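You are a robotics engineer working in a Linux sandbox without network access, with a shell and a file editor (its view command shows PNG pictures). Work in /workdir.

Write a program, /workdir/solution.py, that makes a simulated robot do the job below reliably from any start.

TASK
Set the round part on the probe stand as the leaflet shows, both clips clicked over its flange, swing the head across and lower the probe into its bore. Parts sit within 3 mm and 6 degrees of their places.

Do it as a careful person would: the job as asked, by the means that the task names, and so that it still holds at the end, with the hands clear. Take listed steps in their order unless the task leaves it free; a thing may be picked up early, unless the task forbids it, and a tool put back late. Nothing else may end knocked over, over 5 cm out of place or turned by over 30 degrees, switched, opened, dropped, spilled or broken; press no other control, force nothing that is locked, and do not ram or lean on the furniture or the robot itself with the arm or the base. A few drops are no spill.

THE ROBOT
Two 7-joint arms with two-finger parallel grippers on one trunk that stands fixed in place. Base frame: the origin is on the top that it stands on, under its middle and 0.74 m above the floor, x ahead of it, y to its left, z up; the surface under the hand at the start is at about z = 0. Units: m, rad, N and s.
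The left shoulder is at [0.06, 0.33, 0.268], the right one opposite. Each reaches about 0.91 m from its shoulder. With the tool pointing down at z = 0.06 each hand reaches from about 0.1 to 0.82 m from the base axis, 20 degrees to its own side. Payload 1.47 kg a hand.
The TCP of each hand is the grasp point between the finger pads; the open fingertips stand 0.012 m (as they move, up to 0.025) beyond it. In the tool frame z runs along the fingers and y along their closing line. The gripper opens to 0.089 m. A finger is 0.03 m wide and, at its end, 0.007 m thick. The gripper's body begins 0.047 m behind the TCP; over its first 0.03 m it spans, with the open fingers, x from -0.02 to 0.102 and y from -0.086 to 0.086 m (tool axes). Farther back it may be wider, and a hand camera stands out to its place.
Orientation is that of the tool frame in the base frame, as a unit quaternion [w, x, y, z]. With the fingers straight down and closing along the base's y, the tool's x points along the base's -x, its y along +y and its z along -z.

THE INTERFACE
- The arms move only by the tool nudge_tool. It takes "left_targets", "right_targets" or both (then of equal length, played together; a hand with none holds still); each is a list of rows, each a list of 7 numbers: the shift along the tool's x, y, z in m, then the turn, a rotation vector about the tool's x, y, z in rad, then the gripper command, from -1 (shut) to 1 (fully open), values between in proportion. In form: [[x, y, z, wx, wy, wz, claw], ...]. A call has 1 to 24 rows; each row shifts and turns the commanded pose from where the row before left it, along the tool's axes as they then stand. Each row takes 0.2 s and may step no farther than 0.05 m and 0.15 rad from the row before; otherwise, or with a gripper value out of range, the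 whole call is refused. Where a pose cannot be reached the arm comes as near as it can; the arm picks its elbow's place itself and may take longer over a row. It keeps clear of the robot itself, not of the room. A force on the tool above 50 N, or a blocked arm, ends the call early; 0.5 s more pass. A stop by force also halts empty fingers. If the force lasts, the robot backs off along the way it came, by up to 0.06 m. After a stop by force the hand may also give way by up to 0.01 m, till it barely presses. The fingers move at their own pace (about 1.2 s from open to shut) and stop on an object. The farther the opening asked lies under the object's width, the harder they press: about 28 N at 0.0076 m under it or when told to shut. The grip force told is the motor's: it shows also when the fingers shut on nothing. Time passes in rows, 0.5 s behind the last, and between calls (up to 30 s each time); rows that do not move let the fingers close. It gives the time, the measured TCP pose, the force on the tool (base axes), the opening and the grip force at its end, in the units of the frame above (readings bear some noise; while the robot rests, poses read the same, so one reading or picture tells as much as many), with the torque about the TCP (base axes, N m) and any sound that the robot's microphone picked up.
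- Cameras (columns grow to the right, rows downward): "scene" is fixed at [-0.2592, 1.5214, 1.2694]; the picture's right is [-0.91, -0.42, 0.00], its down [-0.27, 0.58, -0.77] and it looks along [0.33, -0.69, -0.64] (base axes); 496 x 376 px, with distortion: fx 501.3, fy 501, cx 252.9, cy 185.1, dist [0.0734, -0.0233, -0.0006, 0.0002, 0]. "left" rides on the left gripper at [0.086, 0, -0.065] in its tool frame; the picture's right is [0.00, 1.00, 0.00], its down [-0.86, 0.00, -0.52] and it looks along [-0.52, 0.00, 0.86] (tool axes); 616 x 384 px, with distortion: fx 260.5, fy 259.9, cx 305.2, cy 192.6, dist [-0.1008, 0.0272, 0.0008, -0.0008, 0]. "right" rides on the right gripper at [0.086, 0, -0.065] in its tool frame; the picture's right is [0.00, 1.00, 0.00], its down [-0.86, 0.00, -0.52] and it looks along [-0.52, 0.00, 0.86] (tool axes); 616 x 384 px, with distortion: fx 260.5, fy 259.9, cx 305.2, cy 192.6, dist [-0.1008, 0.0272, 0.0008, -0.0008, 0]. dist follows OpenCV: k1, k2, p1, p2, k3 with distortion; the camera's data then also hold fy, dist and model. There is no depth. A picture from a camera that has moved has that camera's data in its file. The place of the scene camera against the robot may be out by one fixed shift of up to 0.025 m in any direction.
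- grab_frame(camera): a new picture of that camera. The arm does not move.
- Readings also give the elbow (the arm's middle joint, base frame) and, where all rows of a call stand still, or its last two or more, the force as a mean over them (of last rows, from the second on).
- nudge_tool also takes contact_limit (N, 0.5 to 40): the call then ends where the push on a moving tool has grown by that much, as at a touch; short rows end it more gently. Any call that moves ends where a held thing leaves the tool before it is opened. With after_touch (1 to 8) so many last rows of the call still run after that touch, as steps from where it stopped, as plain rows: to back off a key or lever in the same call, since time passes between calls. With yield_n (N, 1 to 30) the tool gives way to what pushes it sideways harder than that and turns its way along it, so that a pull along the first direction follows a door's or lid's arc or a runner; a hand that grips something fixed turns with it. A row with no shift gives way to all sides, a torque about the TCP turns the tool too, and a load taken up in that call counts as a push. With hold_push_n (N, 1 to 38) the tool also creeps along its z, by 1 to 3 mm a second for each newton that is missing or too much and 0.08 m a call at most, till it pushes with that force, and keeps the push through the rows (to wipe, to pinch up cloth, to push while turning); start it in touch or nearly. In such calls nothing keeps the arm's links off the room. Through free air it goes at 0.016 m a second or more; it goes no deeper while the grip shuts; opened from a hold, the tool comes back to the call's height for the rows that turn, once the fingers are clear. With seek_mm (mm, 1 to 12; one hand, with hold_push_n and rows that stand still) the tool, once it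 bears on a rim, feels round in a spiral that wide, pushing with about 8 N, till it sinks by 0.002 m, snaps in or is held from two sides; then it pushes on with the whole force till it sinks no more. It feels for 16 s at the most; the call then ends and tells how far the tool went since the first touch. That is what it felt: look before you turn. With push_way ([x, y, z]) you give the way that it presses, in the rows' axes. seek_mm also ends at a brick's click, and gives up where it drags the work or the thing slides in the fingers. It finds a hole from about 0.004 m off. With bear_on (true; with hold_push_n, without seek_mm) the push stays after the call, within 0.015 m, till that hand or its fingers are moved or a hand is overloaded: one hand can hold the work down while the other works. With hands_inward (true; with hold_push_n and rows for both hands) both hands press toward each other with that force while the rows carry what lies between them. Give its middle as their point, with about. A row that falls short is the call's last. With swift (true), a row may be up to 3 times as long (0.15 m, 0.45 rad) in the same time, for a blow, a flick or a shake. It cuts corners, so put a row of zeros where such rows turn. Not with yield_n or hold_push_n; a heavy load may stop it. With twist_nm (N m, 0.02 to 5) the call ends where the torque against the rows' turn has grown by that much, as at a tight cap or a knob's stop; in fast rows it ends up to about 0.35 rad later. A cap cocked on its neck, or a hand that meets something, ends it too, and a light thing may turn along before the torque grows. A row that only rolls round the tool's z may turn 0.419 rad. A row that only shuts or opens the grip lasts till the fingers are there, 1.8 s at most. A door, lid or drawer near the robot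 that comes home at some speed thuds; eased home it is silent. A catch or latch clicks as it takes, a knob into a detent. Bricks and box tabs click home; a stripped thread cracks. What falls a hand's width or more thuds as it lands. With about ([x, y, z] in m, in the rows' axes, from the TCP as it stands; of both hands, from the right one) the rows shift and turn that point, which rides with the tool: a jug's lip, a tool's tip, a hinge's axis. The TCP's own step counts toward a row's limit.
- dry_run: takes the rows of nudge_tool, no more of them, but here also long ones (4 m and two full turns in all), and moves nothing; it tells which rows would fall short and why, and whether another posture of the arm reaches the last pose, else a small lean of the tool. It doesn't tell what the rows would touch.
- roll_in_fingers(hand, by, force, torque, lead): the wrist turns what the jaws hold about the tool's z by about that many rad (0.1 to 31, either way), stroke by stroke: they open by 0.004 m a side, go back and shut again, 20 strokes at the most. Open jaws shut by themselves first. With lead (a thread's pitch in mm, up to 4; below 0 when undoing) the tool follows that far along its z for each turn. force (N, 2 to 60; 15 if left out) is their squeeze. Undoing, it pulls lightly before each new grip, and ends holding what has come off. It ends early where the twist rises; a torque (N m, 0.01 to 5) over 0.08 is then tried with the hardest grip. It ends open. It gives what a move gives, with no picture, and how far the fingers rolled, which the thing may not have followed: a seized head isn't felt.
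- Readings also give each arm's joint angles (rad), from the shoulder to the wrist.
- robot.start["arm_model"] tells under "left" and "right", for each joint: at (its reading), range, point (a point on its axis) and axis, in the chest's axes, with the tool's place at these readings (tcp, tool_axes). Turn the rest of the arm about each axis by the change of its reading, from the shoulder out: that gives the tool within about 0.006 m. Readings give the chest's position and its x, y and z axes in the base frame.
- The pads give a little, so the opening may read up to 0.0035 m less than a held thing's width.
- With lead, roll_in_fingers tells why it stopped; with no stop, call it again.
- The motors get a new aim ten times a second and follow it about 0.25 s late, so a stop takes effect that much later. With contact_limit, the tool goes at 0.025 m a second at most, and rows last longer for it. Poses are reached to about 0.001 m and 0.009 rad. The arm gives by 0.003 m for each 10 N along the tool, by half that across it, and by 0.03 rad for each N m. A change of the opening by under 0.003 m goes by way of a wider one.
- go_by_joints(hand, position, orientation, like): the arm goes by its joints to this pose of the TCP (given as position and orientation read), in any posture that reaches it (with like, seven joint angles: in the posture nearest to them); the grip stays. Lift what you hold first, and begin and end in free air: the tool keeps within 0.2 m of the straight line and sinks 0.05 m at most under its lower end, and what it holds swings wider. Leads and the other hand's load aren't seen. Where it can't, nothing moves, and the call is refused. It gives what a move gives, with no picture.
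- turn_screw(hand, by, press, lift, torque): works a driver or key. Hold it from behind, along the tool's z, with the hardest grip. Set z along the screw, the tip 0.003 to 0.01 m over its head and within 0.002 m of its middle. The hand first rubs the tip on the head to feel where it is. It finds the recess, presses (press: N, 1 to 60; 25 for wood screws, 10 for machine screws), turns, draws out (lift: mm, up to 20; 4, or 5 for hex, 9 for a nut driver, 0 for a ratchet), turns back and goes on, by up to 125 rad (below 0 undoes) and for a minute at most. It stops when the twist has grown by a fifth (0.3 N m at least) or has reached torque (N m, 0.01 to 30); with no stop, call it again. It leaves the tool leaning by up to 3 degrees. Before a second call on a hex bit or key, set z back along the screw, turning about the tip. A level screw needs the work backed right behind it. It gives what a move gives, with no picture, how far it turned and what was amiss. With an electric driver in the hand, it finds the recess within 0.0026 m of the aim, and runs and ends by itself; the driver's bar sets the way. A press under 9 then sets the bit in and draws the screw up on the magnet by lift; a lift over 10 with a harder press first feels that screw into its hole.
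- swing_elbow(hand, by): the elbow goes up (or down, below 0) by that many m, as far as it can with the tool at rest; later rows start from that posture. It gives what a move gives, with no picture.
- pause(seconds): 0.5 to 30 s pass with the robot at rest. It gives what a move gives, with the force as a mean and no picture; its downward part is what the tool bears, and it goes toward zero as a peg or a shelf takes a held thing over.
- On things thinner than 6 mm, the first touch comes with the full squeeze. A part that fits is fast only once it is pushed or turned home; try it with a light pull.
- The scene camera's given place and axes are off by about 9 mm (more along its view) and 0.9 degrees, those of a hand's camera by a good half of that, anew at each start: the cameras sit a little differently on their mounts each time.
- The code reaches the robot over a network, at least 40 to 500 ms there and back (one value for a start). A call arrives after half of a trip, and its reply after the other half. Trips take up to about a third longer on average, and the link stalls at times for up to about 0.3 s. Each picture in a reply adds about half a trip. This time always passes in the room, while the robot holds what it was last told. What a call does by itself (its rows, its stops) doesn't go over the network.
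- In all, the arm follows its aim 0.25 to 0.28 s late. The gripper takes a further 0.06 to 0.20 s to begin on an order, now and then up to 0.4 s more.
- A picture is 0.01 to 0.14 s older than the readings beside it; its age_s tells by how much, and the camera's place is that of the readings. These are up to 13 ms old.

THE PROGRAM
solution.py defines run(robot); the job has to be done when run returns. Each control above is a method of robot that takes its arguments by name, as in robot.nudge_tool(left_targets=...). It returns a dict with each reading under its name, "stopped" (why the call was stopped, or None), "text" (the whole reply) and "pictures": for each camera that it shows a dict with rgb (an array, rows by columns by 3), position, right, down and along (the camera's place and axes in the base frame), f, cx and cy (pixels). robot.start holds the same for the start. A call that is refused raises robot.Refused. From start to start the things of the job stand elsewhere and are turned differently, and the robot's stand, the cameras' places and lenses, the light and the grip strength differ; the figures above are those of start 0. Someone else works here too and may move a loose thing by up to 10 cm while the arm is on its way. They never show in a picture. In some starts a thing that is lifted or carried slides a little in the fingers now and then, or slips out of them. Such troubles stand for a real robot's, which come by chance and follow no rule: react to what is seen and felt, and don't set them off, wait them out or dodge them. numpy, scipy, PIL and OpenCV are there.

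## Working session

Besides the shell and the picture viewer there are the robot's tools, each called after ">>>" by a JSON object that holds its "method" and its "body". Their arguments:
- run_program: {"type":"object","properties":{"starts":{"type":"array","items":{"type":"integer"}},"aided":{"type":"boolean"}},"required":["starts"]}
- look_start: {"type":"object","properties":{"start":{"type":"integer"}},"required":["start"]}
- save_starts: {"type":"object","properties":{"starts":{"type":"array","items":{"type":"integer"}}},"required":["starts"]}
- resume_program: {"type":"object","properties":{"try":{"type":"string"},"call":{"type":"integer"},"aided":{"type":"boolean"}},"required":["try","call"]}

Start 0 reads:
t: 0.0
left_position: [0.0683, 0.7305, 0.3597]
left_orientation: [0.0, 0.0, 1.0, 0.0]
left_contact_force: [-0.4, -0.1, 0.5]
left_torque: [0.01, -0.02, 0.0]
left_finger_gap: 0.0888
left_gripper_force: 0.1
left_joint angles: [-1.52, -0.258, -0.024, 1.932, -0.007, 1.468, 1.597]
left_elbow: [0.0577, 0.3058, 0.5624]
right_position: [0.5496, -0.3302, 0.2163]
right_orientation: [0.001, 0.001, 1.0, 0.0]
right_contact_force: [0.1, 0.5, 0.0]
right_torque: [0.01, -0.02, -0.03]
right_finger_gap: 0.0889
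right_gripper_force: 0.1
right_joint angles: [1.829, -0.689, -1.539, 1.937, -0.719, 1.309, -2.62]
right_elbow: [0.1575, -0.4963, 0.4936]
chest position: [-0.0001, 0.0, 0.268]
chest axes: [[1.0, 0.0, 0.0], [0.0, 1.0, 0.0], [0.0, 0.0, 1.0]]
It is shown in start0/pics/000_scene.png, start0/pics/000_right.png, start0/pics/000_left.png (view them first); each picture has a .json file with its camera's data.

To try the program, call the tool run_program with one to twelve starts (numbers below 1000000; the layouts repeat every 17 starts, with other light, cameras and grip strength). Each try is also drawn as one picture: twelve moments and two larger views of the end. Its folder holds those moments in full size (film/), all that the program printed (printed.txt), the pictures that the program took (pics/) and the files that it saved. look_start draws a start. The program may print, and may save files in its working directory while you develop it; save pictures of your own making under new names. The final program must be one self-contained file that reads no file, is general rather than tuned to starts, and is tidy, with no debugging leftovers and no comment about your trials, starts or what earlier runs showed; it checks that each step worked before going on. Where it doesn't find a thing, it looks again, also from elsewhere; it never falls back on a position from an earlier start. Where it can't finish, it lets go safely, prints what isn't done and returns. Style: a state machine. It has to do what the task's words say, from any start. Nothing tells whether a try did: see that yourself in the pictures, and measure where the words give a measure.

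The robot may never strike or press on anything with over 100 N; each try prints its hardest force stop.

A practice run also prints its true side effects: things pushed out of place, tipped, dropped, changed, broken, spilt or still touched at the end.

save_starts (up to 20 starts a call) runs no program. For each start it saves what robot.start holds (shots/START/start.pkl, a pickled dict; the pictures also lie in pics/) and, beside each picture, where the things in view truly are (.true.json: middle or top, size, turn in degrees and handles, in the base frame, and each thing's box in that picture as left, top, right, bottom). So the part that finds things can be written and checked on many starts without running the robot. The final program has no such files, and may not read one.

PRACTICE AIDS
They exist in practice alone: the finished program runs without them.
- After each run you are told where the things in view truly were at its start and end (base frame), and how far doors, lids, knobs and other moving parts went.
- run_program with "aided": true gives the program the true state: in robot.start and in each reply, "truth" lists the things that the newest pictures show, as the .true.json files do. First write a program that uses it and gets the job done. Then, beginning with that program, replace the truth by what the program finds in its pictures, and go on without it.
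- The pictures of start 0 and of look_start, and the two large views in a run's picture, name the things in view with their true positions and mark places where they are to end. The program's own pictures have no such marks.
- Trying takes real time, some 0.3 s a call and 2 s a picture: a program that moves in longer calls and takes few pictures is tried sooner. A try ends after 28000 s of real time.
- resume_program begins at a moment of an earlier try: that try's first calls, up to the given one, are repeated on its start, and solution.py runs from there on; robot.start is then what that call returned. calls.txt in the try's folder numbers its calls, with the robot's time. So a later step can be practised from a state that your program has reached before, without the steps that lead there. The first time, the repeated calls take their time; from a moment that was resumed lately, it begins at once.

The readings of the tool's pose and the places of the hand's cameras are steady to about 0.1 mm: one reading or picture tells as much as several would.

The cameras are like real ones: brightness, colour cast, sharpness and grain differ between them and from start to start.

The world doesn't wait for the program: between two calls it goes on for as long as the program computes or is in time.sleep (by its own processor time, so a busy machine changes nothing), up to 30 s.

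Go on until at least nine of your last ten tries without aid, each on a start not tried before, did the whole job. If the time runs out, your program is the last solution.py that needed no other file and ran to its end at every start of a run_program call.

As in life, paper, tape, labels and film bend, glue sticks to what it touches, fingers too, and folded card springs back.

```bash
cd /workdir; ls -laR . | head -50; for f in start0/pics/*.json; do echo $f; cat $f; echo; done
```

```text
.:
total 16
drwxr-xr-x  4 agent agent 4096 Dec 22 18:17 .
drwxr-xr-x 22 root  root  4096 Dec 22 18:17 ..
drwxr-xr-x  2 agent agent 4096 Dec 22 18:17 pics
drwxr-xr-x  3 agent agent 4096 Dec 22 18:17 start0

./pics:
total 8
drwxr-xr-x 2 agent agent 4096 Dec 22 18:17 .
drwxr-xr-x 4 agent agent 4096 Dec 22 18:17 ..

./start0:
total 12
drwxr-xr-x 3 agent agent 4096 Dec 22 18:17 .
drwxr-xr-x 4 agent agent 4096 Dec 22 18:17 ..
drwxr-xr-x 2 agent agent 4096 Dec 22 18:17 pics

./start0/pics:
total 904
drwxr-xr-x 2 agent agent   4096 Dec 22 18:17 .
drwxr-xr-x 3 agent agent   4096 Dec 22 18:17 ..
-rw-r--r-- 1 agent agent    274 Jan  1  1970 000_left.json
-rw-r--r-- 1 agent agent 335732 Jan  1  1970 000_left.png
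-rw-r--r-- 1 agent agent    277 Jan  1  1970 000_right.json
-rw-r--r-- 1 agent agent 271981 Jan  1  1970 000_right.png
-rw-r--r-- 1 agent agent    279 Jan  1  1970 000_scene.json
-rw-r--r-- 1 agent agent 291851 Jan  1  1970 000_scene.png
start0/pics/000_left.json
{"position": [-0.0174, 0.7307, 0.4244], "right": [0.0014, 1.0, 0.0002], "down": [0.856, -0.0013, 0.5169], "along": [0.5169, -0.0007, -0.856], "f": 260.5, "cx": 305.2, "cy": 192.6, "fy": 259.9, "dist": [-0.1008, 0.0272, 0.0008, -0.0008, 0], "model": "radial", "age_s": 0.043}
start0/pics/000_right.json
{"position": [0.4633, -0.3305, 0.2807], "right": [0.0023, 1.0, -0.0001], "down": [0.8554, -0.0018, 0.5181], "along": [0.5181, -0.0013, -0.8554], "f": 260.5, "cx": 305.2, "cy": 192.6, "fy": 259.9, "dist": [-0.1008, 0.0272, 0.0008, -0.0008, 0], "model": "radial", "age_s": 0.021}
start0/pics/000_scene.json
{"position": [-0.2592, 1.5214, 1.2694], "right": [-0.9054, -0.4246, 0.0], "down": [-0.2723, 0.5806, -0.7673], "along": [0.3258, -0.6947, -0.6413], "f": 501.3, "cx": 252.9, "cy": 185.1, "fy": 501.0, "dist": [0.0734, -0.0233, -0.0006, 0.0002, 0], "model": "radial", "age_s": 0.034}
```

View /workdir/start0/pics/000_scene.png

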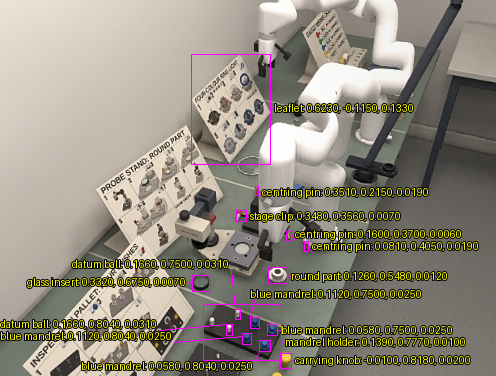

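View /workdir/start0/pics/000_right.png

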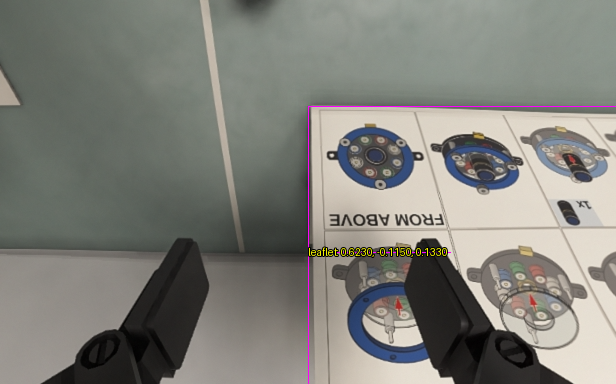

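View /workdir/start0/pics/000_left.png

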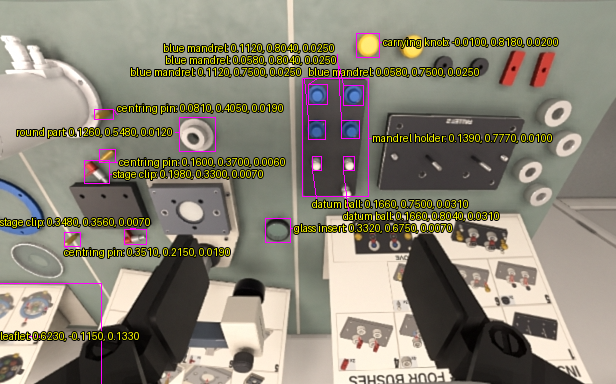

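>>> {"method": "save_starts", "body": {"starts": [0,1,2,3,4,5,6,7,8,9,10,11,12,13,14,15,16]}}

```text
shots/0: start.pkl, pics/000_scene.true.json, pics/000_right.true.json, pics/000_left.true.json
shots/1: start.pkl, pics/000_scene.true.json, pics/000_right.true.json, pics/000_left.true.json
shots/2: start.pkl, pics/000_scene.true.json, pics/000_right.true.json, pics/000_left.true.json
shots/3: start.pkl, pics/000_scene.true.json, pics/000_right.true.json, pics/000_left.true.json
shots/4: start.pkl, pics/000_scene.true.json, pics/000_right.true.json, pics/000_left.true.json
shots/5: start.pkl, pics/000_scene.true.json, pics/000_right.true.json, pics/000_left.true.json
shots/6: start.pkl, pics/000_scene.true.json, pics/000_right.true.json, pics/000_left.true.json
shots/7: start.pkl, pics/000_scene.true.json, pics/000_right.true.json, pics/000_left.true.json
shots/8: start.pkl, pics/000_scene.true.json, pics/000_right.true.json, pics/000_left.true.json
shots/9: start.pkl, pics/000_scene.true.json, pics/000_right.true.json, pics/000_left.true.json
shots/10: start.pkl, pics/000_scene.true.json, pics/000_right.true.json, pics/000_left.true.json
shots/11: start.pkl, pics/000_scene.true.json, pics/000_right.true.json, pics/000_left.true.json
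shots/12: start.pkl, pics/000_scene.true.json, pics/000_right.true.json, pics/000_left.true.json
shots/13: start.pkl, pics/000_scene.true.json, pics/000_right.true.json, pics/000_left.true.json
shots/14: start.pkl, pics/000_scene.true.json, pics/000_right.true.json, pics/000_left.true.json
shots/15: start.pkl, pics/000_scene.true.json, pics/000_right.true.json, pics/000_left.true.json
shots/16: start.pkl, pics/000_scene.true.json, pics/000_right.true.json, pics/000_left.true.json
```

```bash
cd /workdir; ls -R shots | head -40; cat shots/0/pics/*.true.json; nproc; free -g; python3 -V; pip list 2>/dev/null
```

```text
shots:
0
1
10
11
12
13
14
15
16
2
3
4
5
6
7
8
9

shots/0:
pics
start.pkl

shots/0/pics:
000_left.json
000_left.png
000_left.true.json
000_right.json
000_right.png
000_right.true.json
000_scene.json
000_scene.png
000_scene.true.json

shots/1:
pics
start.pkl

shots/1/pics:
000_left.json
{"time_s": 0.0, "things": [{"name": "glass insert", "centre": [0.332, 0.675, 0.007], "size": [0.052, 0.052, 0.014], "yaw": 53.0, "tilt": 0, "foot_top_z": [0.0, 0.014], "box": [265, 218, 290, 242]}, {"name": "round part", "centre": [0.126, 0.548, 0.012], "size": [0.058, 0.058, 0.024], "yaw": -125.0, "tilt": 0, "foot_top_z": [0.0, 0.024], "box": [179, 117, 215, 151]}, {"name": "centring pin", "centre": [0.351, 0.215, 0.019], "size": [0.012, 0.012, 0.037], "yaw": -169.0, "tilt": 0, "foot_top_z": [0.0, 0.037], "box": [64, 232, 80, 246]}, {"name": "centring pin", "centre": [0.081, 0.405, 0.019], "size": [0.012, 0.012, 0.037], "yaw": -157.0, "tilt": 0, "foot_top_z": [0.0, 0.037], "box": [94, 109, 113, 119]}, {"name": "centring pin", "centre": [0.16, 0.37, 0.006], "size": [0.012, 0.012, 0.037], "yaw": -149.0, "tilt": 90, "foot_top_z": [-0.001, 0.013], "box": [99, 149, 115, 162]}, {"name":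 "stage clip", "centre": [0.198, 0.33, 0.007], "size": [0.016, 0.035, 0.048], "yaw": -29.0, "tilt": 87, "foot_top_z": [-0.003, 0.017], "box": [84, 160, 109, 183]}, {"name": "stage clip", "centre": [0.348, 0.356, 0.007], "size": [0.016, 0.035, 0.048], "yaw": -23.0, "tilt": 87, "foot_top_z": [-0.003, 0.017], "box": [124, 229, 146, 244]}, {"name": "leaflet", "centre": [0.623, -0.115, 0.133], "size": [0.42, 0.193, 0.265], "yaw": -90.0, "tilt": 0, "foot_top_z": [0.0, 0.265], "box": [-15, 283, 101, 393]}, {"name": "blue mandrel", "centre": [0.058, 0.75, 0.025], "size": [0.028, 0.028, 0.033], "yaw": 90.0, "tilt": 0, "foot_top_z": [0.008, 0.041], "box": [308, 84, 327, 104]}, {"name": "blue mandrel", "centre": [0.112, 0.75, 0.025], "size": [0.028, 0.028, 0.033], "yaw": 90.0, "tilt": 0, "foot_top_z": [0.008, 0.041], "box": [308, 120, 325, 139]}, {"name": "blue mandrel", "centre": [0.058, 0.804, 0.025], "size": [0.028, 0.028, 0.033], "yaw": 90.0, "tilt": 0, "foot_top_z": [0.008, 0.041], "box": [343, 85, 363, 105]}, {"name": "datum ball", "centre": [0.166, 0.75, 0.031], "size": [0.014, 0.014, 0.046], "yaw": 90.0, "tilt": 0, "foot_top_z": [0.008, 0.054], "box": [312, 156, 321, 170]}, {"name": "blue mandrel", "centre": [0.112, 0.804, 0.025], "size": [0.028, 0.028, 0.033], "yaw": 90.0, "tilt": 0, "foot_top_z": [0.008, 0.041], "box": [341, 120, 359, 138]}, {"name": "datum ball", "centre": [0.166, 0.804, 0.031], "size": [0.014, 0.014, 0.046], "yaw": 90.0, "tilt": 0, "foot_top_z": [0.008, 0.054], "box": [343, 156, 354, 170]}, {"name": "carrying knob", "centre": [-0.01, 0.818, 0.02], "size": [0.028, 0.028, 0.04], "yaw": 90.0, "tilt": 0, "foot_top_z": [0.0, 0.04], "box": [356, 33, 379, 57]}, {"name": "mandrel holder", "centre": [0.139, 0.777, 0.01], "size": [0.096, 0.204, 0.02], "yaw": -90.0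, "tilt": 0, "foot_top_z": [0.0, 0.02], "box": [302, 78, 368, 196]}]}{"time_s": 0.0, "things": [{"name": "glass insert", "centre": [0.332, 0.675, 0.007], "size": [0.052, 0.052, 0.014], "yaw": 53.0, "tilt": 0, "foot_top_z": [0.0, 0.014]}, {"name": "round part", "centre": [0.126, 0.548, 0.012], "size": [0.058, 0.058, 0.024], "yaw": -125.0, "tilt": 0, "foot_top_z": [0.0, 0.024]}, {"name": "centring pin", "centre": [0.351, 0.215, 0.019], "size": [0.012, 0.012, 0.037], "yaw": -169.0, "tilt": 0, "foot_top_z": [0.0, 0.037]}, {"name": "centring pin", "centre": [0.081, 0.405, 0.019], "size": [0.012, 0.012, 0.037], "yaw": -157.0, "tilt": 0, "foot_top_z": [0.0, 0.037]}, {"name": "centring pin", "centre": [0.16, 0.37, 0.006], "size": [0.012, 0.012, 0.037], "yaw": -149.0, "tilt": 90, "foot_top_z": [-0.001, 0.013]}, {"name": "stage clip", "centre": [0.198, 0.33, 0.007], "size": [0.016, 0.035, 0.048], "yaw": -29.0, "tilt": 87, "foot_top_z": [-0.003, 0.017]}, {"name": "stage clip", "centre": [0.348, 0.356, 0.007], "size": [0.016, 0.035, 0.048], "yaw": -23.0, "tilt": 87, "foot_top_z": [-0.003, 0.017]}, {"name": "leaflet", "centre": [0.623, -0.115, 0.133], "size": [0.42, 0.193, 0.265], "yaw": -90.0, "tilt": 0, "foot_top_z": [0.0, 0.265], "box": [308, 106, 623, 397]}, {"name": "blue mandrel", "centre": [0.058, 0.75, 0.025], "size": [0.028, 0.028, 0.033], "yaw": 90.0, "tilt": 0, "foot_top_z": [0.008, 0.041]}, {"name": "blue mandrel", "centre": [0.112, 0.75, 0.025], "size": [0.028, 0.028, 0.033], "yaw": 90.0, "tilt": 0, "foot_top_z": [0.008, 0.041]}, {"name": "blue mandrel", "centre": [0.058, 0.804, 0.025], "size": [0.028, 0.028, 0.033], "yaw": 90.0, "tilt": 0, "foot_top_z": [0.008, 0.041]}, {"name": "datum ball", "centre": [0.166, 0.75, 0.031], "size": [0.014, 0.014, 0.046], "yaw": 90.0, "tilt":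 0, "foot_top_z": [0.008, 0.054]}, {"name": "blue mandrel", "centre": [0.112, 0.804, 0.025], "size": [0.028, 0.028, 0.033], "yaw": 90.0, "tilt": 0, "foot_top_z": [0.008, 0.041]}, {"name": "datum ball", "centre": [0.166, 0.804, 0.031], "size": [0.014, 0.014, 0.046], "yaw": 90.0, "tilt": 0, "foot_top_z": [0.008, 0.054]}, {"name": "carrying knob", "centre": [-0.01, 0.818, 0.02], "size": [0.028, 0.028, 0.04], "yaw": 90.0, "tilt": 0, "foot_top_z": [0.0, 0.04]}, {"name": "mandrel holder", "centre": [0.139, 0.777, 0.01], "size": [0.096, 0.204, 0.02], "yaw": -90.0, "tilt": 0, "foot_top_z": [0.0, 0.02]}]}{"time_s": 0.0, "things": [{"name": "glass insert", "centre": [0.332, 0.675, 0.007], "size": [0.052, 0.052, 0.014], "yaw": 53.0, "tilt": 0, "foot_top_z": [0.0, 0.014], "box": [192, 275, 209, 291]}, {"name": "round part", "centre": [0.126, 0.548, 0.012], "size": [0.058, 0.058, 0.024], "yaw": -125.0, "tilt": 0, "foot_top_z": [0.0, 0.024], "box": [268, 267, 287, 283]}, {"name": "centring pin", "centre": [0.351, 0.215, 0.019], "size": [0.012, 0.012, 0.037], "yaw": -169.0, "tilt": 0, "foot_top_z": [0.0, 0.037], "box": [255, 186, 258, 195]}, {"name": "centring pin", "centre": [0.081, 0.405, 0.019], "size": [0.012, 0.012, 0.037], "yaw": -157.0, "tilt": 0, "foot_top_z": [0.0, 0.037], "box": [304, 241, 308, 251]}, {"name": "centring pin", "centre": [0.16, 0.37, 0.006], "size": [0.012, 0.012, 0.037], "yaw": -149.0, "tilt": 90, "foot_top_z": [-0.001, 0.013], "box": [286, 231, 291, 240]}, {"name": "stage clip", "centre": [0.198, 0.33, 0.007], "size": [0.016, 0.035, 0.048], "yaw": -29.0, "tilt": 87, "foot_top_z": [-0.003, 0.017]}, {"name": "stage clip", "centre": [0.348, 0.356, 0.007], "size": [0.016, 0.035, 0.048], "yaw": -23.0, "tilt": 87, "foot_top_z": [-0.003, 0.017], "box": [236, 210, 246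, 221]}, {"name": "leaflet", "centre": [0.623, -0.115, 0.133], "size": [0.42, 0.193, 0.265], "yaw": -90.0, "tilt": 0, "foot_top_z": [0.0, 0.265], "box": [191, 54, 270, 164]}, {"name": "blue mandrel", "centre": [0.058, 0.75, 0.025], "size": [0.028, 0.028, 0.033], "yaw": 90.0, "tilt": 0, "foot_top_z": [0.008, 0.041], "box": [267, 324, 277, 335]}, {"name": "blue mandrel", "centre": [0.112, 0.75, 0.025], "size": [0.028, 0.028, 0.033], "yaw": 90.0, "tilt": 0, "foot_top_z": [0.008, 0.041], "box": [250, 317, 259, 328]}, {"name": "blue mandrel", "centre": [0.058, 0.804, 0.025], "size": [0.028, 0.028, 0.033], "yaw": 90.0, "tilt": 0, "foot_top_z": [0.008, 0.041], "box": [259, 340, 270, 351]}, {"name": "datum ball", "centre": [0.166, 0.75, 0.031], "size": [0.014, 0.014, 0.046], "yaw": 90.0, "tilt": 0, "foot_top_z": [0.008, 0.054], "box": [235, 309, 240, 319]}, {"name": "blue mandrel", "centre": [0.112, 0.804, 0.025], "size": [0.028, 0.028, 0.033], "yaw": 90.0, "tilt": 0, "foot_top_z": [0.008, 0.041], "box": [242, 333, 251, 344]}, {"name": "datum ball", "centre": [0.166, 0.804, 0.031], "size": [0.014, 0.014, 0.046], "yaw": 90.0, "tilt": 0, "foot_top_z": [0.008, 0.054], "box": [226, 324, 232, 335]}, {"name": "carrying knob", "centre": [-0.01, 0.818, 0.02], "size": [0.028, 0.028, 0.04], "yaw": 90.0, "tilt": 0, "foot_top_z": [0.0, 0.04], "box": [280, 353, 291, 368]}, {"name": "mandrel holder", "centre": [0.139, 0.777, 0.01], "size": [0.096, 0.204, 0.02], "yaw": -90.0, "tilt": 0, "foot_top_z": [0.0, 0.02], "box": [203, 304, 281, 360]}]}2
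               total        used        free      shared  buff/cache   available
Mem:               3           0           3           0           0           3
Swap:              0           0           0
Python 3.13.15
```

```bash
cd /workdir; cat > t.py <<'E'
import pickle, numpy as np, cv2
s=pickle.load(open('shots/0/start.pkl','rb'))
for k,v in s.items():
    if k=='pictures':
        for c,p in v.items(): print(c,{a:(b if a!='rgb' else b.shape) for a,b in p.items()})
    else: print(k,v)
for c in ['scene','left','right']:
    im=s['pictures'][c]['rgb'][:,:,::-1]
    cv2.imwrite(f'pics/s0_{c}.png',cv2.resize(im,None,fx=3,fy=3,interpolation=cv2.INTER_CUBIC))
import scipy; print(cv2.__version__, np.__version__, scipy.__version__)
E
python3 t.py; python3 -c "import matplotlib" ; python3 -c "import numba"; python3 -c "import torch"; which gcc cc g++
```

```text
stopped None
text t: 0.0
left_position: [0.0683, 0.7305, 0.3597]
left_orientation: [0.0, 0.0, 1.0, 0.0]
left_contact_force: [-0.4, -0.1, 0.5]
left_torque: [0.01, -0.02, 0.0]
left_finger_gap: 0.0888
left_gripper_force: 0.1
left_joint angles: [-1.52, -0.258, -0.024, 1.932, -0.007, 1.468, 1.597]
left_elbow: [0.0577, 0.3058, 0.5624]
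right_position: [0.5496, -0.3302, 0.2163]
right_orientation: [0.001, 0.001, 1.0, 0.0]
right_contact_force: [0.1, 0.5, 0.0]
right_torque: [0.01, -0.02, -0.03]
right_finger_gap: 0.0889
right_gripper_force: 0.1
right_joint angles: [1.829, -0.689, -1.539, 1.937, -0.719, 1.309, -2.62]
right_elbow: [0.1575, -0.4963, 0.4936]
chest position: [-0.0001, 0.0, 0.268]
chest axes: [[1.0, 0.0, 0.0], [0.0, 1.0, 0.0], [0.0, 0.0, 1.0]]
t 0.0
left_position [0.0683, 0.7305, 0.3597]
left_orientation [0.0, 0.0, 1.0, 0.0]
left_contact_force [-0.4, -0.1, 0.5]
left_torque [0.01, -0.02, 0.0]
left_finger_gap 0.0888
left_gripper_force 0.1
left_joint angles [-1.52, -0.258, -0.024, 1.932, -0.007, 1.468, 1.597]
left_elbow [0.0577, 0.3058, 0.5624]
right_position [0.5496, -0.3302, 0.2163]
right_orientation [0.001, 0.001, 1.0, 0.0]
right_contact_force [0.1, 0.5, 0.0]
right_torque [0.01, -0.02, -0.03]
right_finger_gap 0.0889
right_gripper_force 0.1
right_joint angles [1.829, -0.689, -1.539, 1.937, -0.719, 1.309, -2.62]
right_elbow [0.1575, -0.4963, 0.4936]
chest position [-0.0001, 0.0, 0.268]
chest axes [[1.0, 0.0, 0.0], [0.0, 1.0, 0.0], [0.0, 0.0, 1.0]]
scene {'position': array([-0.2592,  1.5214,  1.2694]), 'right': array([-0.9054, -0.4246,  0.    ]), 'down': array([-0.2723,  0.5806, -0.7673]), 'along': array([ 0.3258, -0.6947, -0.6413]), 'f': 501.3, 'cx': 252.9, 'cy': 185.1, 'fy': 501.0, 'dist': array([ 0.0734, -0.0233, -0.0006,  0.0002,  0.    ]), 'model': 'radial', 'age_s': 0.034, 'rgb': (376, 496, 3)}
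right {'position': array([ 0.4633, -0.3305,  0.2807]), 'right': array([ 2.3e-03,  1.0e+00, -1.0e-04]), 'down': array([ 0.8554, -0.0018,  0.5181]), 'along': array([ 0.5181, -0.0013, -0.8554]), 'f': 260.5, 'cx': 305.2, 'cy': 192.6, 'fy': 259.9, 'dist': array([-0.1008,  0.0272,  0.0008, -0.0008,  0.    ]), 'model': 'radial', 'age_s': 0.021, 'rgb': (384, 616, 3)}
left {'position': array([-0.0174,  0.7307,  0.4244]), 'right': array([1.4e-03, 1.0e+00, 2.0e-04]), 'down': array([ 0.856 , -0.0013,  0.5169]), 'along': array([ 5.169e-01, -7.000e-04, -8.560e-01]), 'f': 260.5, 'cx': 305.2, 'cy': 192.6, 'fy': 259.9, 'dist': array([-0.1008,  0.0272,  0.0008, -0.0008,  0.    ]), 'model': 'radial', 'age_s': 0.043, 'rgb': (384, 616, 3)}
arm_model {'left': {'at': [-1.52071, -0.25848, -0.02496, 1.93173, -0.00628, 1.46835, 1.5975], 'range': [[-3.05433, 3.05433], [-2.02458, 2.05949], [-3.05433, 3.05433], [-0.05236, 3.15905], [-3.05433, 3.05433], [-1.65806, 3.10669], [-3.05433, 3.05433]], 'point': [[0.06, 0.33, 0.0], [0.06, 0.33, 0.0], [0.0562, 0.2552, 0.2833], [0.0575, 0.306, 0.2967], [0.0663, 0.6545, 0.3388], [0.0663, 0.6545, 0.3388], [0.0683, 0.7304, 0.2418]], 'axis': [[0.0, 0.0, -1.0], [-0.9987, 0.0501, 0.0], [0.0128, 0.2553, -0.9668], [-0.9996, 0.026, -0.0064], [-0.0265, -0.9944, 0.1023], [-0.9996, 0.0267, 0.0], [0.0, 0.0, 1.0]], 'slides': [False, False, False, False, False, False, False], 'tcp': [0.0683, 0.7304, 0.092], 'tool_axes': [[-1.0, 0.0, 0.0], [0.0, 1.0, 0.0], [0.0, 0.0, -1.0]]}, 'right': {'at': [1.82858, -0.69028, -1.53955, 1.93784, -0.71995, 1.30882, -2.61991], 'range': [[-3.05433, 3.05433], [-2.02458, 2.05949], [-3.05433, 3.05433], [-0.05236, 3.15905], [-3.05433, 3.05433], [-1.65806, 3.10669], [-3.05433, 3.05433]], 'point': [[0.06, -0.33, 0.0], [0.06, -0.33, 0.0], [0.1076, -0.5104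, 0.226], [0.158, -0.4958, 0.227], [0.4835, -0.368, 0.1949], [0.4835, -0.368, 0.1949], [0.5495, -0.3302, 0.098]], 'axis': [[0.0, 0.0, 1.0], [-0.967, -0.2549, 0.0], [0.1623, -0.6157, 0.7711], [-0.2267, 0.7373, 0.6364], [0.8382, 0.4805, -0.2581], [-0.4975, 0.8675, -0.0008], [0.0012, -0.0002, -1.0]], 'slides': [False, False, False, False, False, False, False], 'tcp': [0.5497, -0.3303, -0.0518], 'tool_axes': [[-1.0, 0.001, -0.0012], [0.001, 1.0, -0.0002], [0.0012, -0.0002, -1.0]]}}
4.12.0 2.3.5 1.16.1Traceback (most recent call last):
  File "<string>", line 1, in <module>
    import matplotlib
ModuleNotFoundError: No module named 'matplotlib'
Traceback (most recent call last):
  File "<string>", line 1, in <module>
    import numba
ModuleNotFoundError: No module named 'numba'
Traceback (most recent call last):
  File "<string>", line 1, in <module>
    import torch
ModuleNotFoundError: No module named 'torch'
which: no gcc in (/usr/local/sbin:/usr/local/bin:/usr/sbin:/usr/bin:/sbin:/bin)
which: no cc in (/usr/local/sbin:/usr/local/bin:/usr/sbin:/usr/bin:/sbin:/bin)
which: no g++ in (/usr/local/sbin:/usr/local/bin:/usr/sbin:/usr/bin:/sbin:/bin)
```

View /workdir/pics/s0_scene.png

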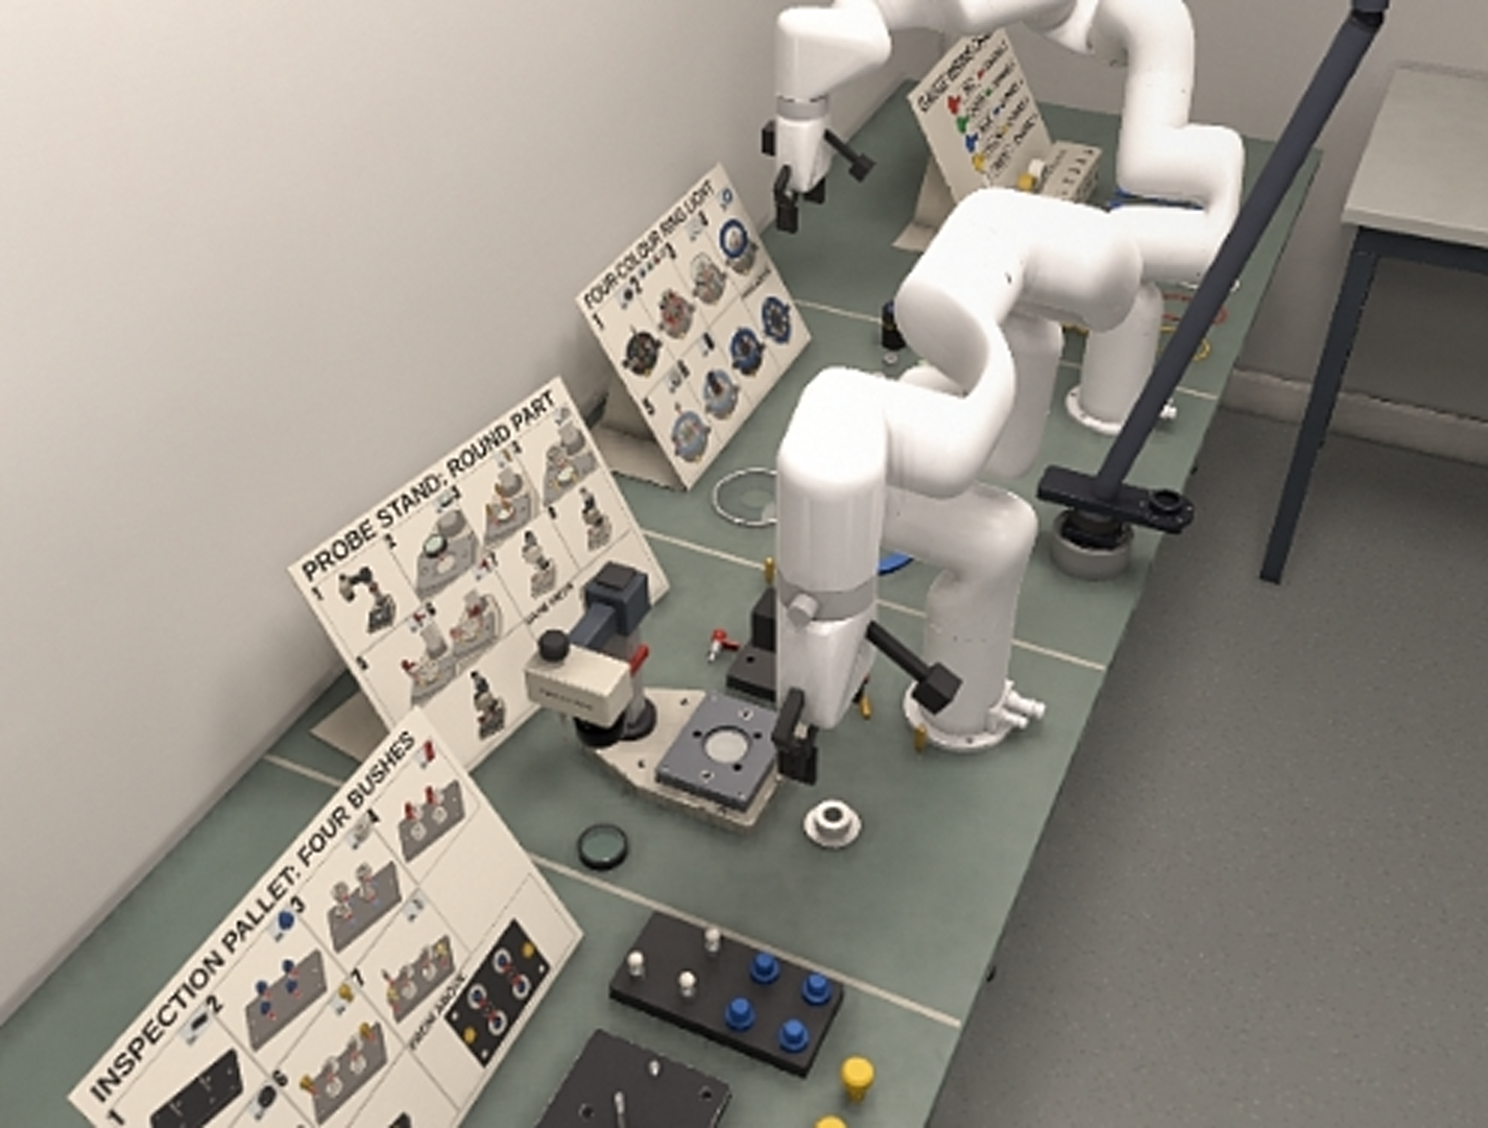

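View /workdir/pics/s0_left.png

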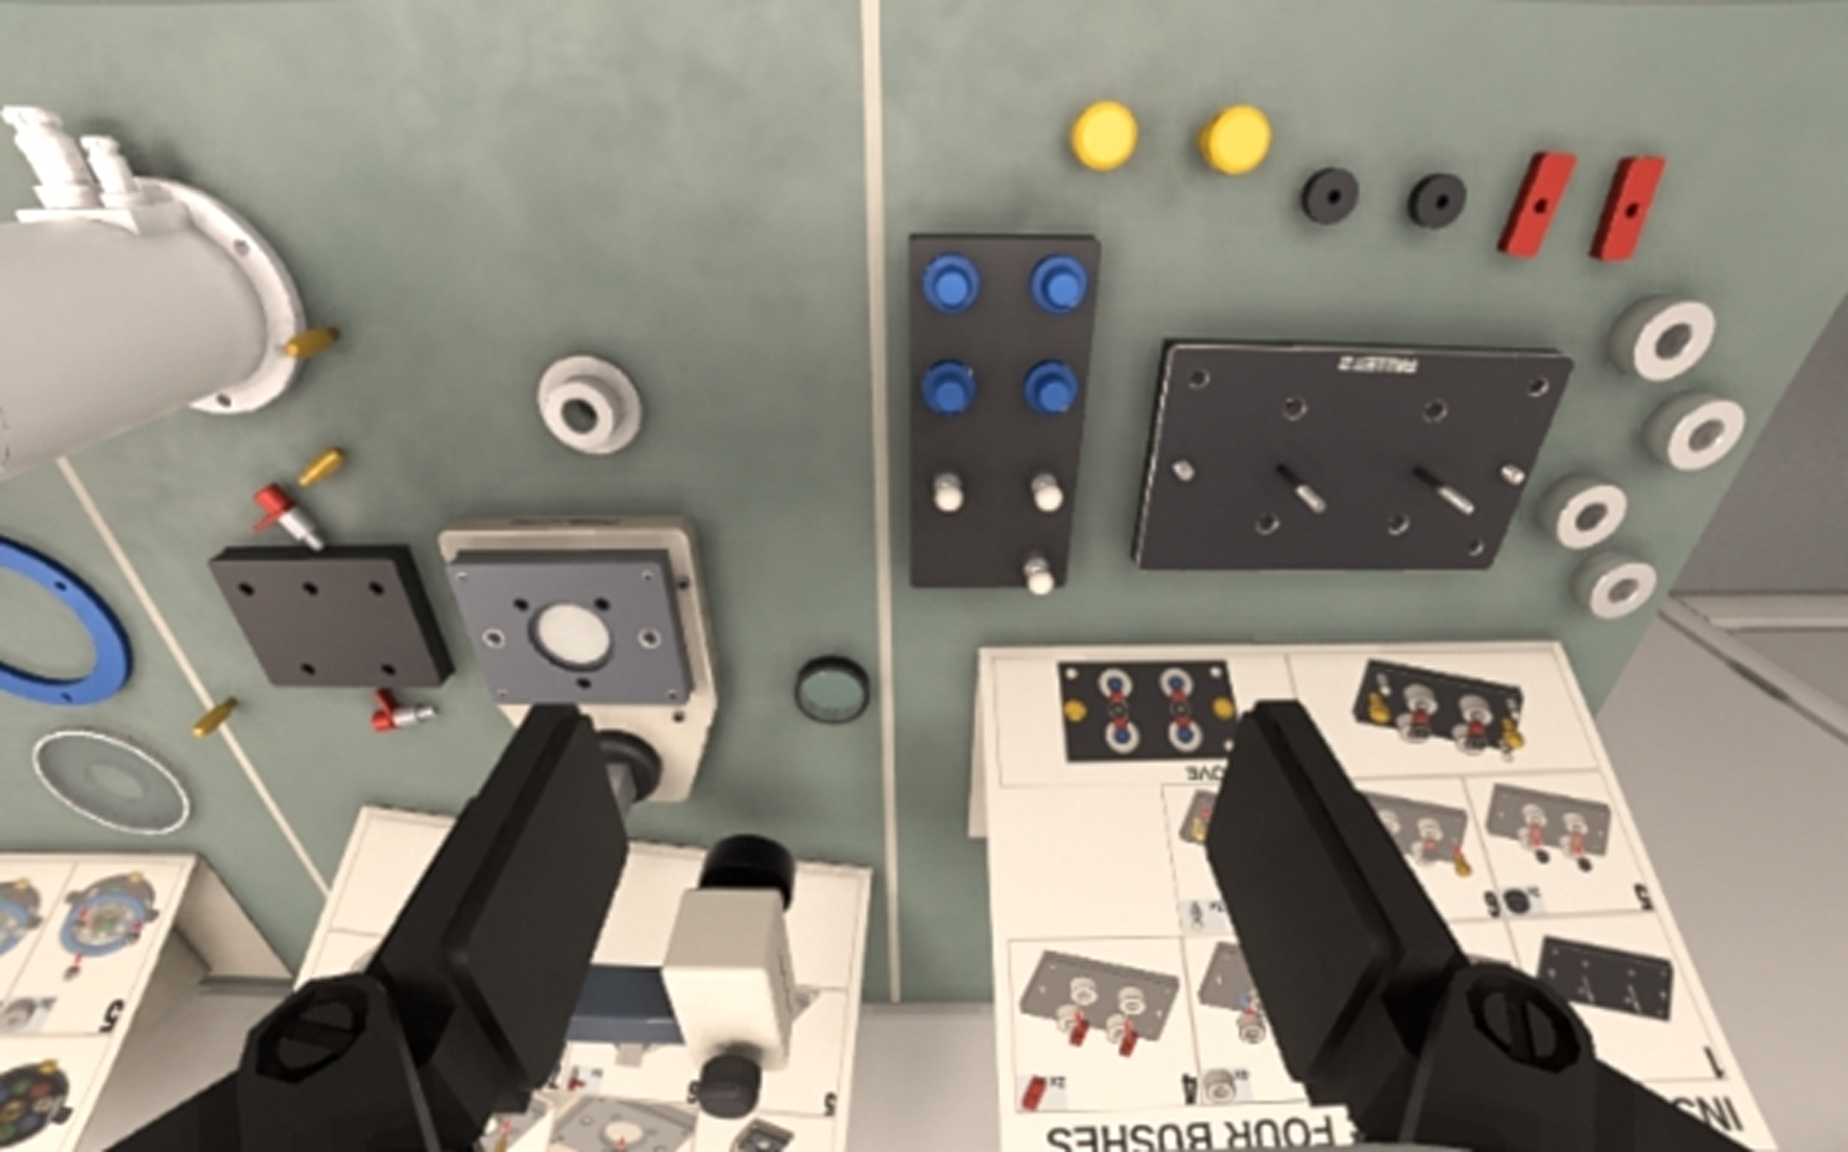

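```bash
cd /workdir; cat > t.py <<'E'
import pickle, numpy as np, cv2, json
ims=[];ims2=[]
for i in range(17):
    s=pickle.load(open(f'shots/{i}/start.pkl','rb'))
    ims.append(s['pictures']['scene']['rgb'][:,:,::-1].copy()); cv2.putText(ims[-1],str(i),(5,25),0,1,(0,0,255),2)
    ims2.append(s['pictures']['left']['rgb'][:,:,::-1].copy()); cv2.putText(ims2[-1],str(i),(5,25),0,1,(0,0,255),2)
    print(i,s['left_position'],s['left_orientation'],s['right_position'],s['chest position'],s['pictures']['scene']['position'],s['arm_model']['left']['point'][0], s['left_joint angles'])
    t=json.load(open(f'shots/{i}/pics/000_left.true.json'))
    for th in t['things']:
        if th['name'] in('blue mandrel','datum ball'): continue
        print('    ',th['name'],th['centre'],th['yaw'],th['tilt'])
def mos(ims,n):
    while len(ims)%n: ims=ims+[ims[0]*0]
    return np.vstack([np.hstack(ims[i:i+n]) for i in range(0,len(ims),n)])
cv2.imwrite('pics/m_scene.png',mos(ims,4))
cv2.imwrite('pics/m_left.png',mos(ims2[:9],3))
cv2.imwrite('pics/m_left2.png',mos(ims2[9:],3))
E
python3 t.py
```

```text
0 [0.0683, 0.7305, 0.3597] [0.0, 0.0, 1.0, 0.0] [0.5496, -0.3302, 0.2163] [-0.0001, 0.0, 0.268] [-0.2592  1.5214  1.2694] [0.06, 0.33, 0.0] [-1.52, -0.258, -0.024, 1.932, -0.007, 1.468, 1.597]
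     glass insert [0.332, 0.675, 0.007] 53.0 0
     round part [0.126, 0.548, 0.012] -125.0 0
     centring pin [0.351, 0.215, 0.019] -169.0 0
     centring pin [0.081, 0.405, 0.019] -157.0 0
     centring pin [0.16, 0.37, 0.006] -149.0 90
     stage clip [0.198, 0.33, 0.007] -29.0 87
     stage clip [0.348, 0.356, 0.007] -23.0 87
     leaflet [0.623, -0.115, 0.133] -90.0 0
     carrying knob [-0.01, 0.818, 0.02] 90.0 0
     mandrel holder [0.139, 0.777, 0.01] -90.0 0
1 [0.3681, 0.5247, 0.3598] [0.0, 0.0, 1.0, 0.0] [0.4624, 0.016, 0.2554] [-0.0001, 0.0001, 0.2682] [-0.0752 -0.2674  0.7077] [0.06, 0.33, 0.0] [-0.853, -0.391, 0.229, 2.037, 0.087, 1.487, 2.492]
     glass insert [0.248, 0.472, 0.007] -74.0 0
     round part [0.412, 0.451, 0.012] 124.0 0
     centring pin [0.135, 0.239, 0.019] 46.0 0
     centring pin [0.434, 0.239, 0.019] -155.0 0
     centring pin [0.364, 0.024, 0.019] -148.0 0
     stage clip [0.167, 0.078, 0.007] 103.0 87
     stage clip [0.134, 0.111, 0.007] -176.0 87Traceback (most recent call last):
  File "/workdir/t.py", line 11, in <module>
    print('    ',th['name'],th['centre'],th['yaw'],th['tilt'])
                                         ~~^^^^^^^
KeyError: 'yaw'
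```

View /workdir/pics/m_scene.png

```text
The path /workdir/pics/m_scene.png does not exist. Please provide a valid path.
```

View /workdir/pics/m_left.png

```text
The path /workdir/pics/m_left.png does not exist. Please provide a valid path.
```

View /workdir/pics/m_left2.png

```text
The path /workdir/pics/m_left2.png does not exist. Please provide a valid path.
```

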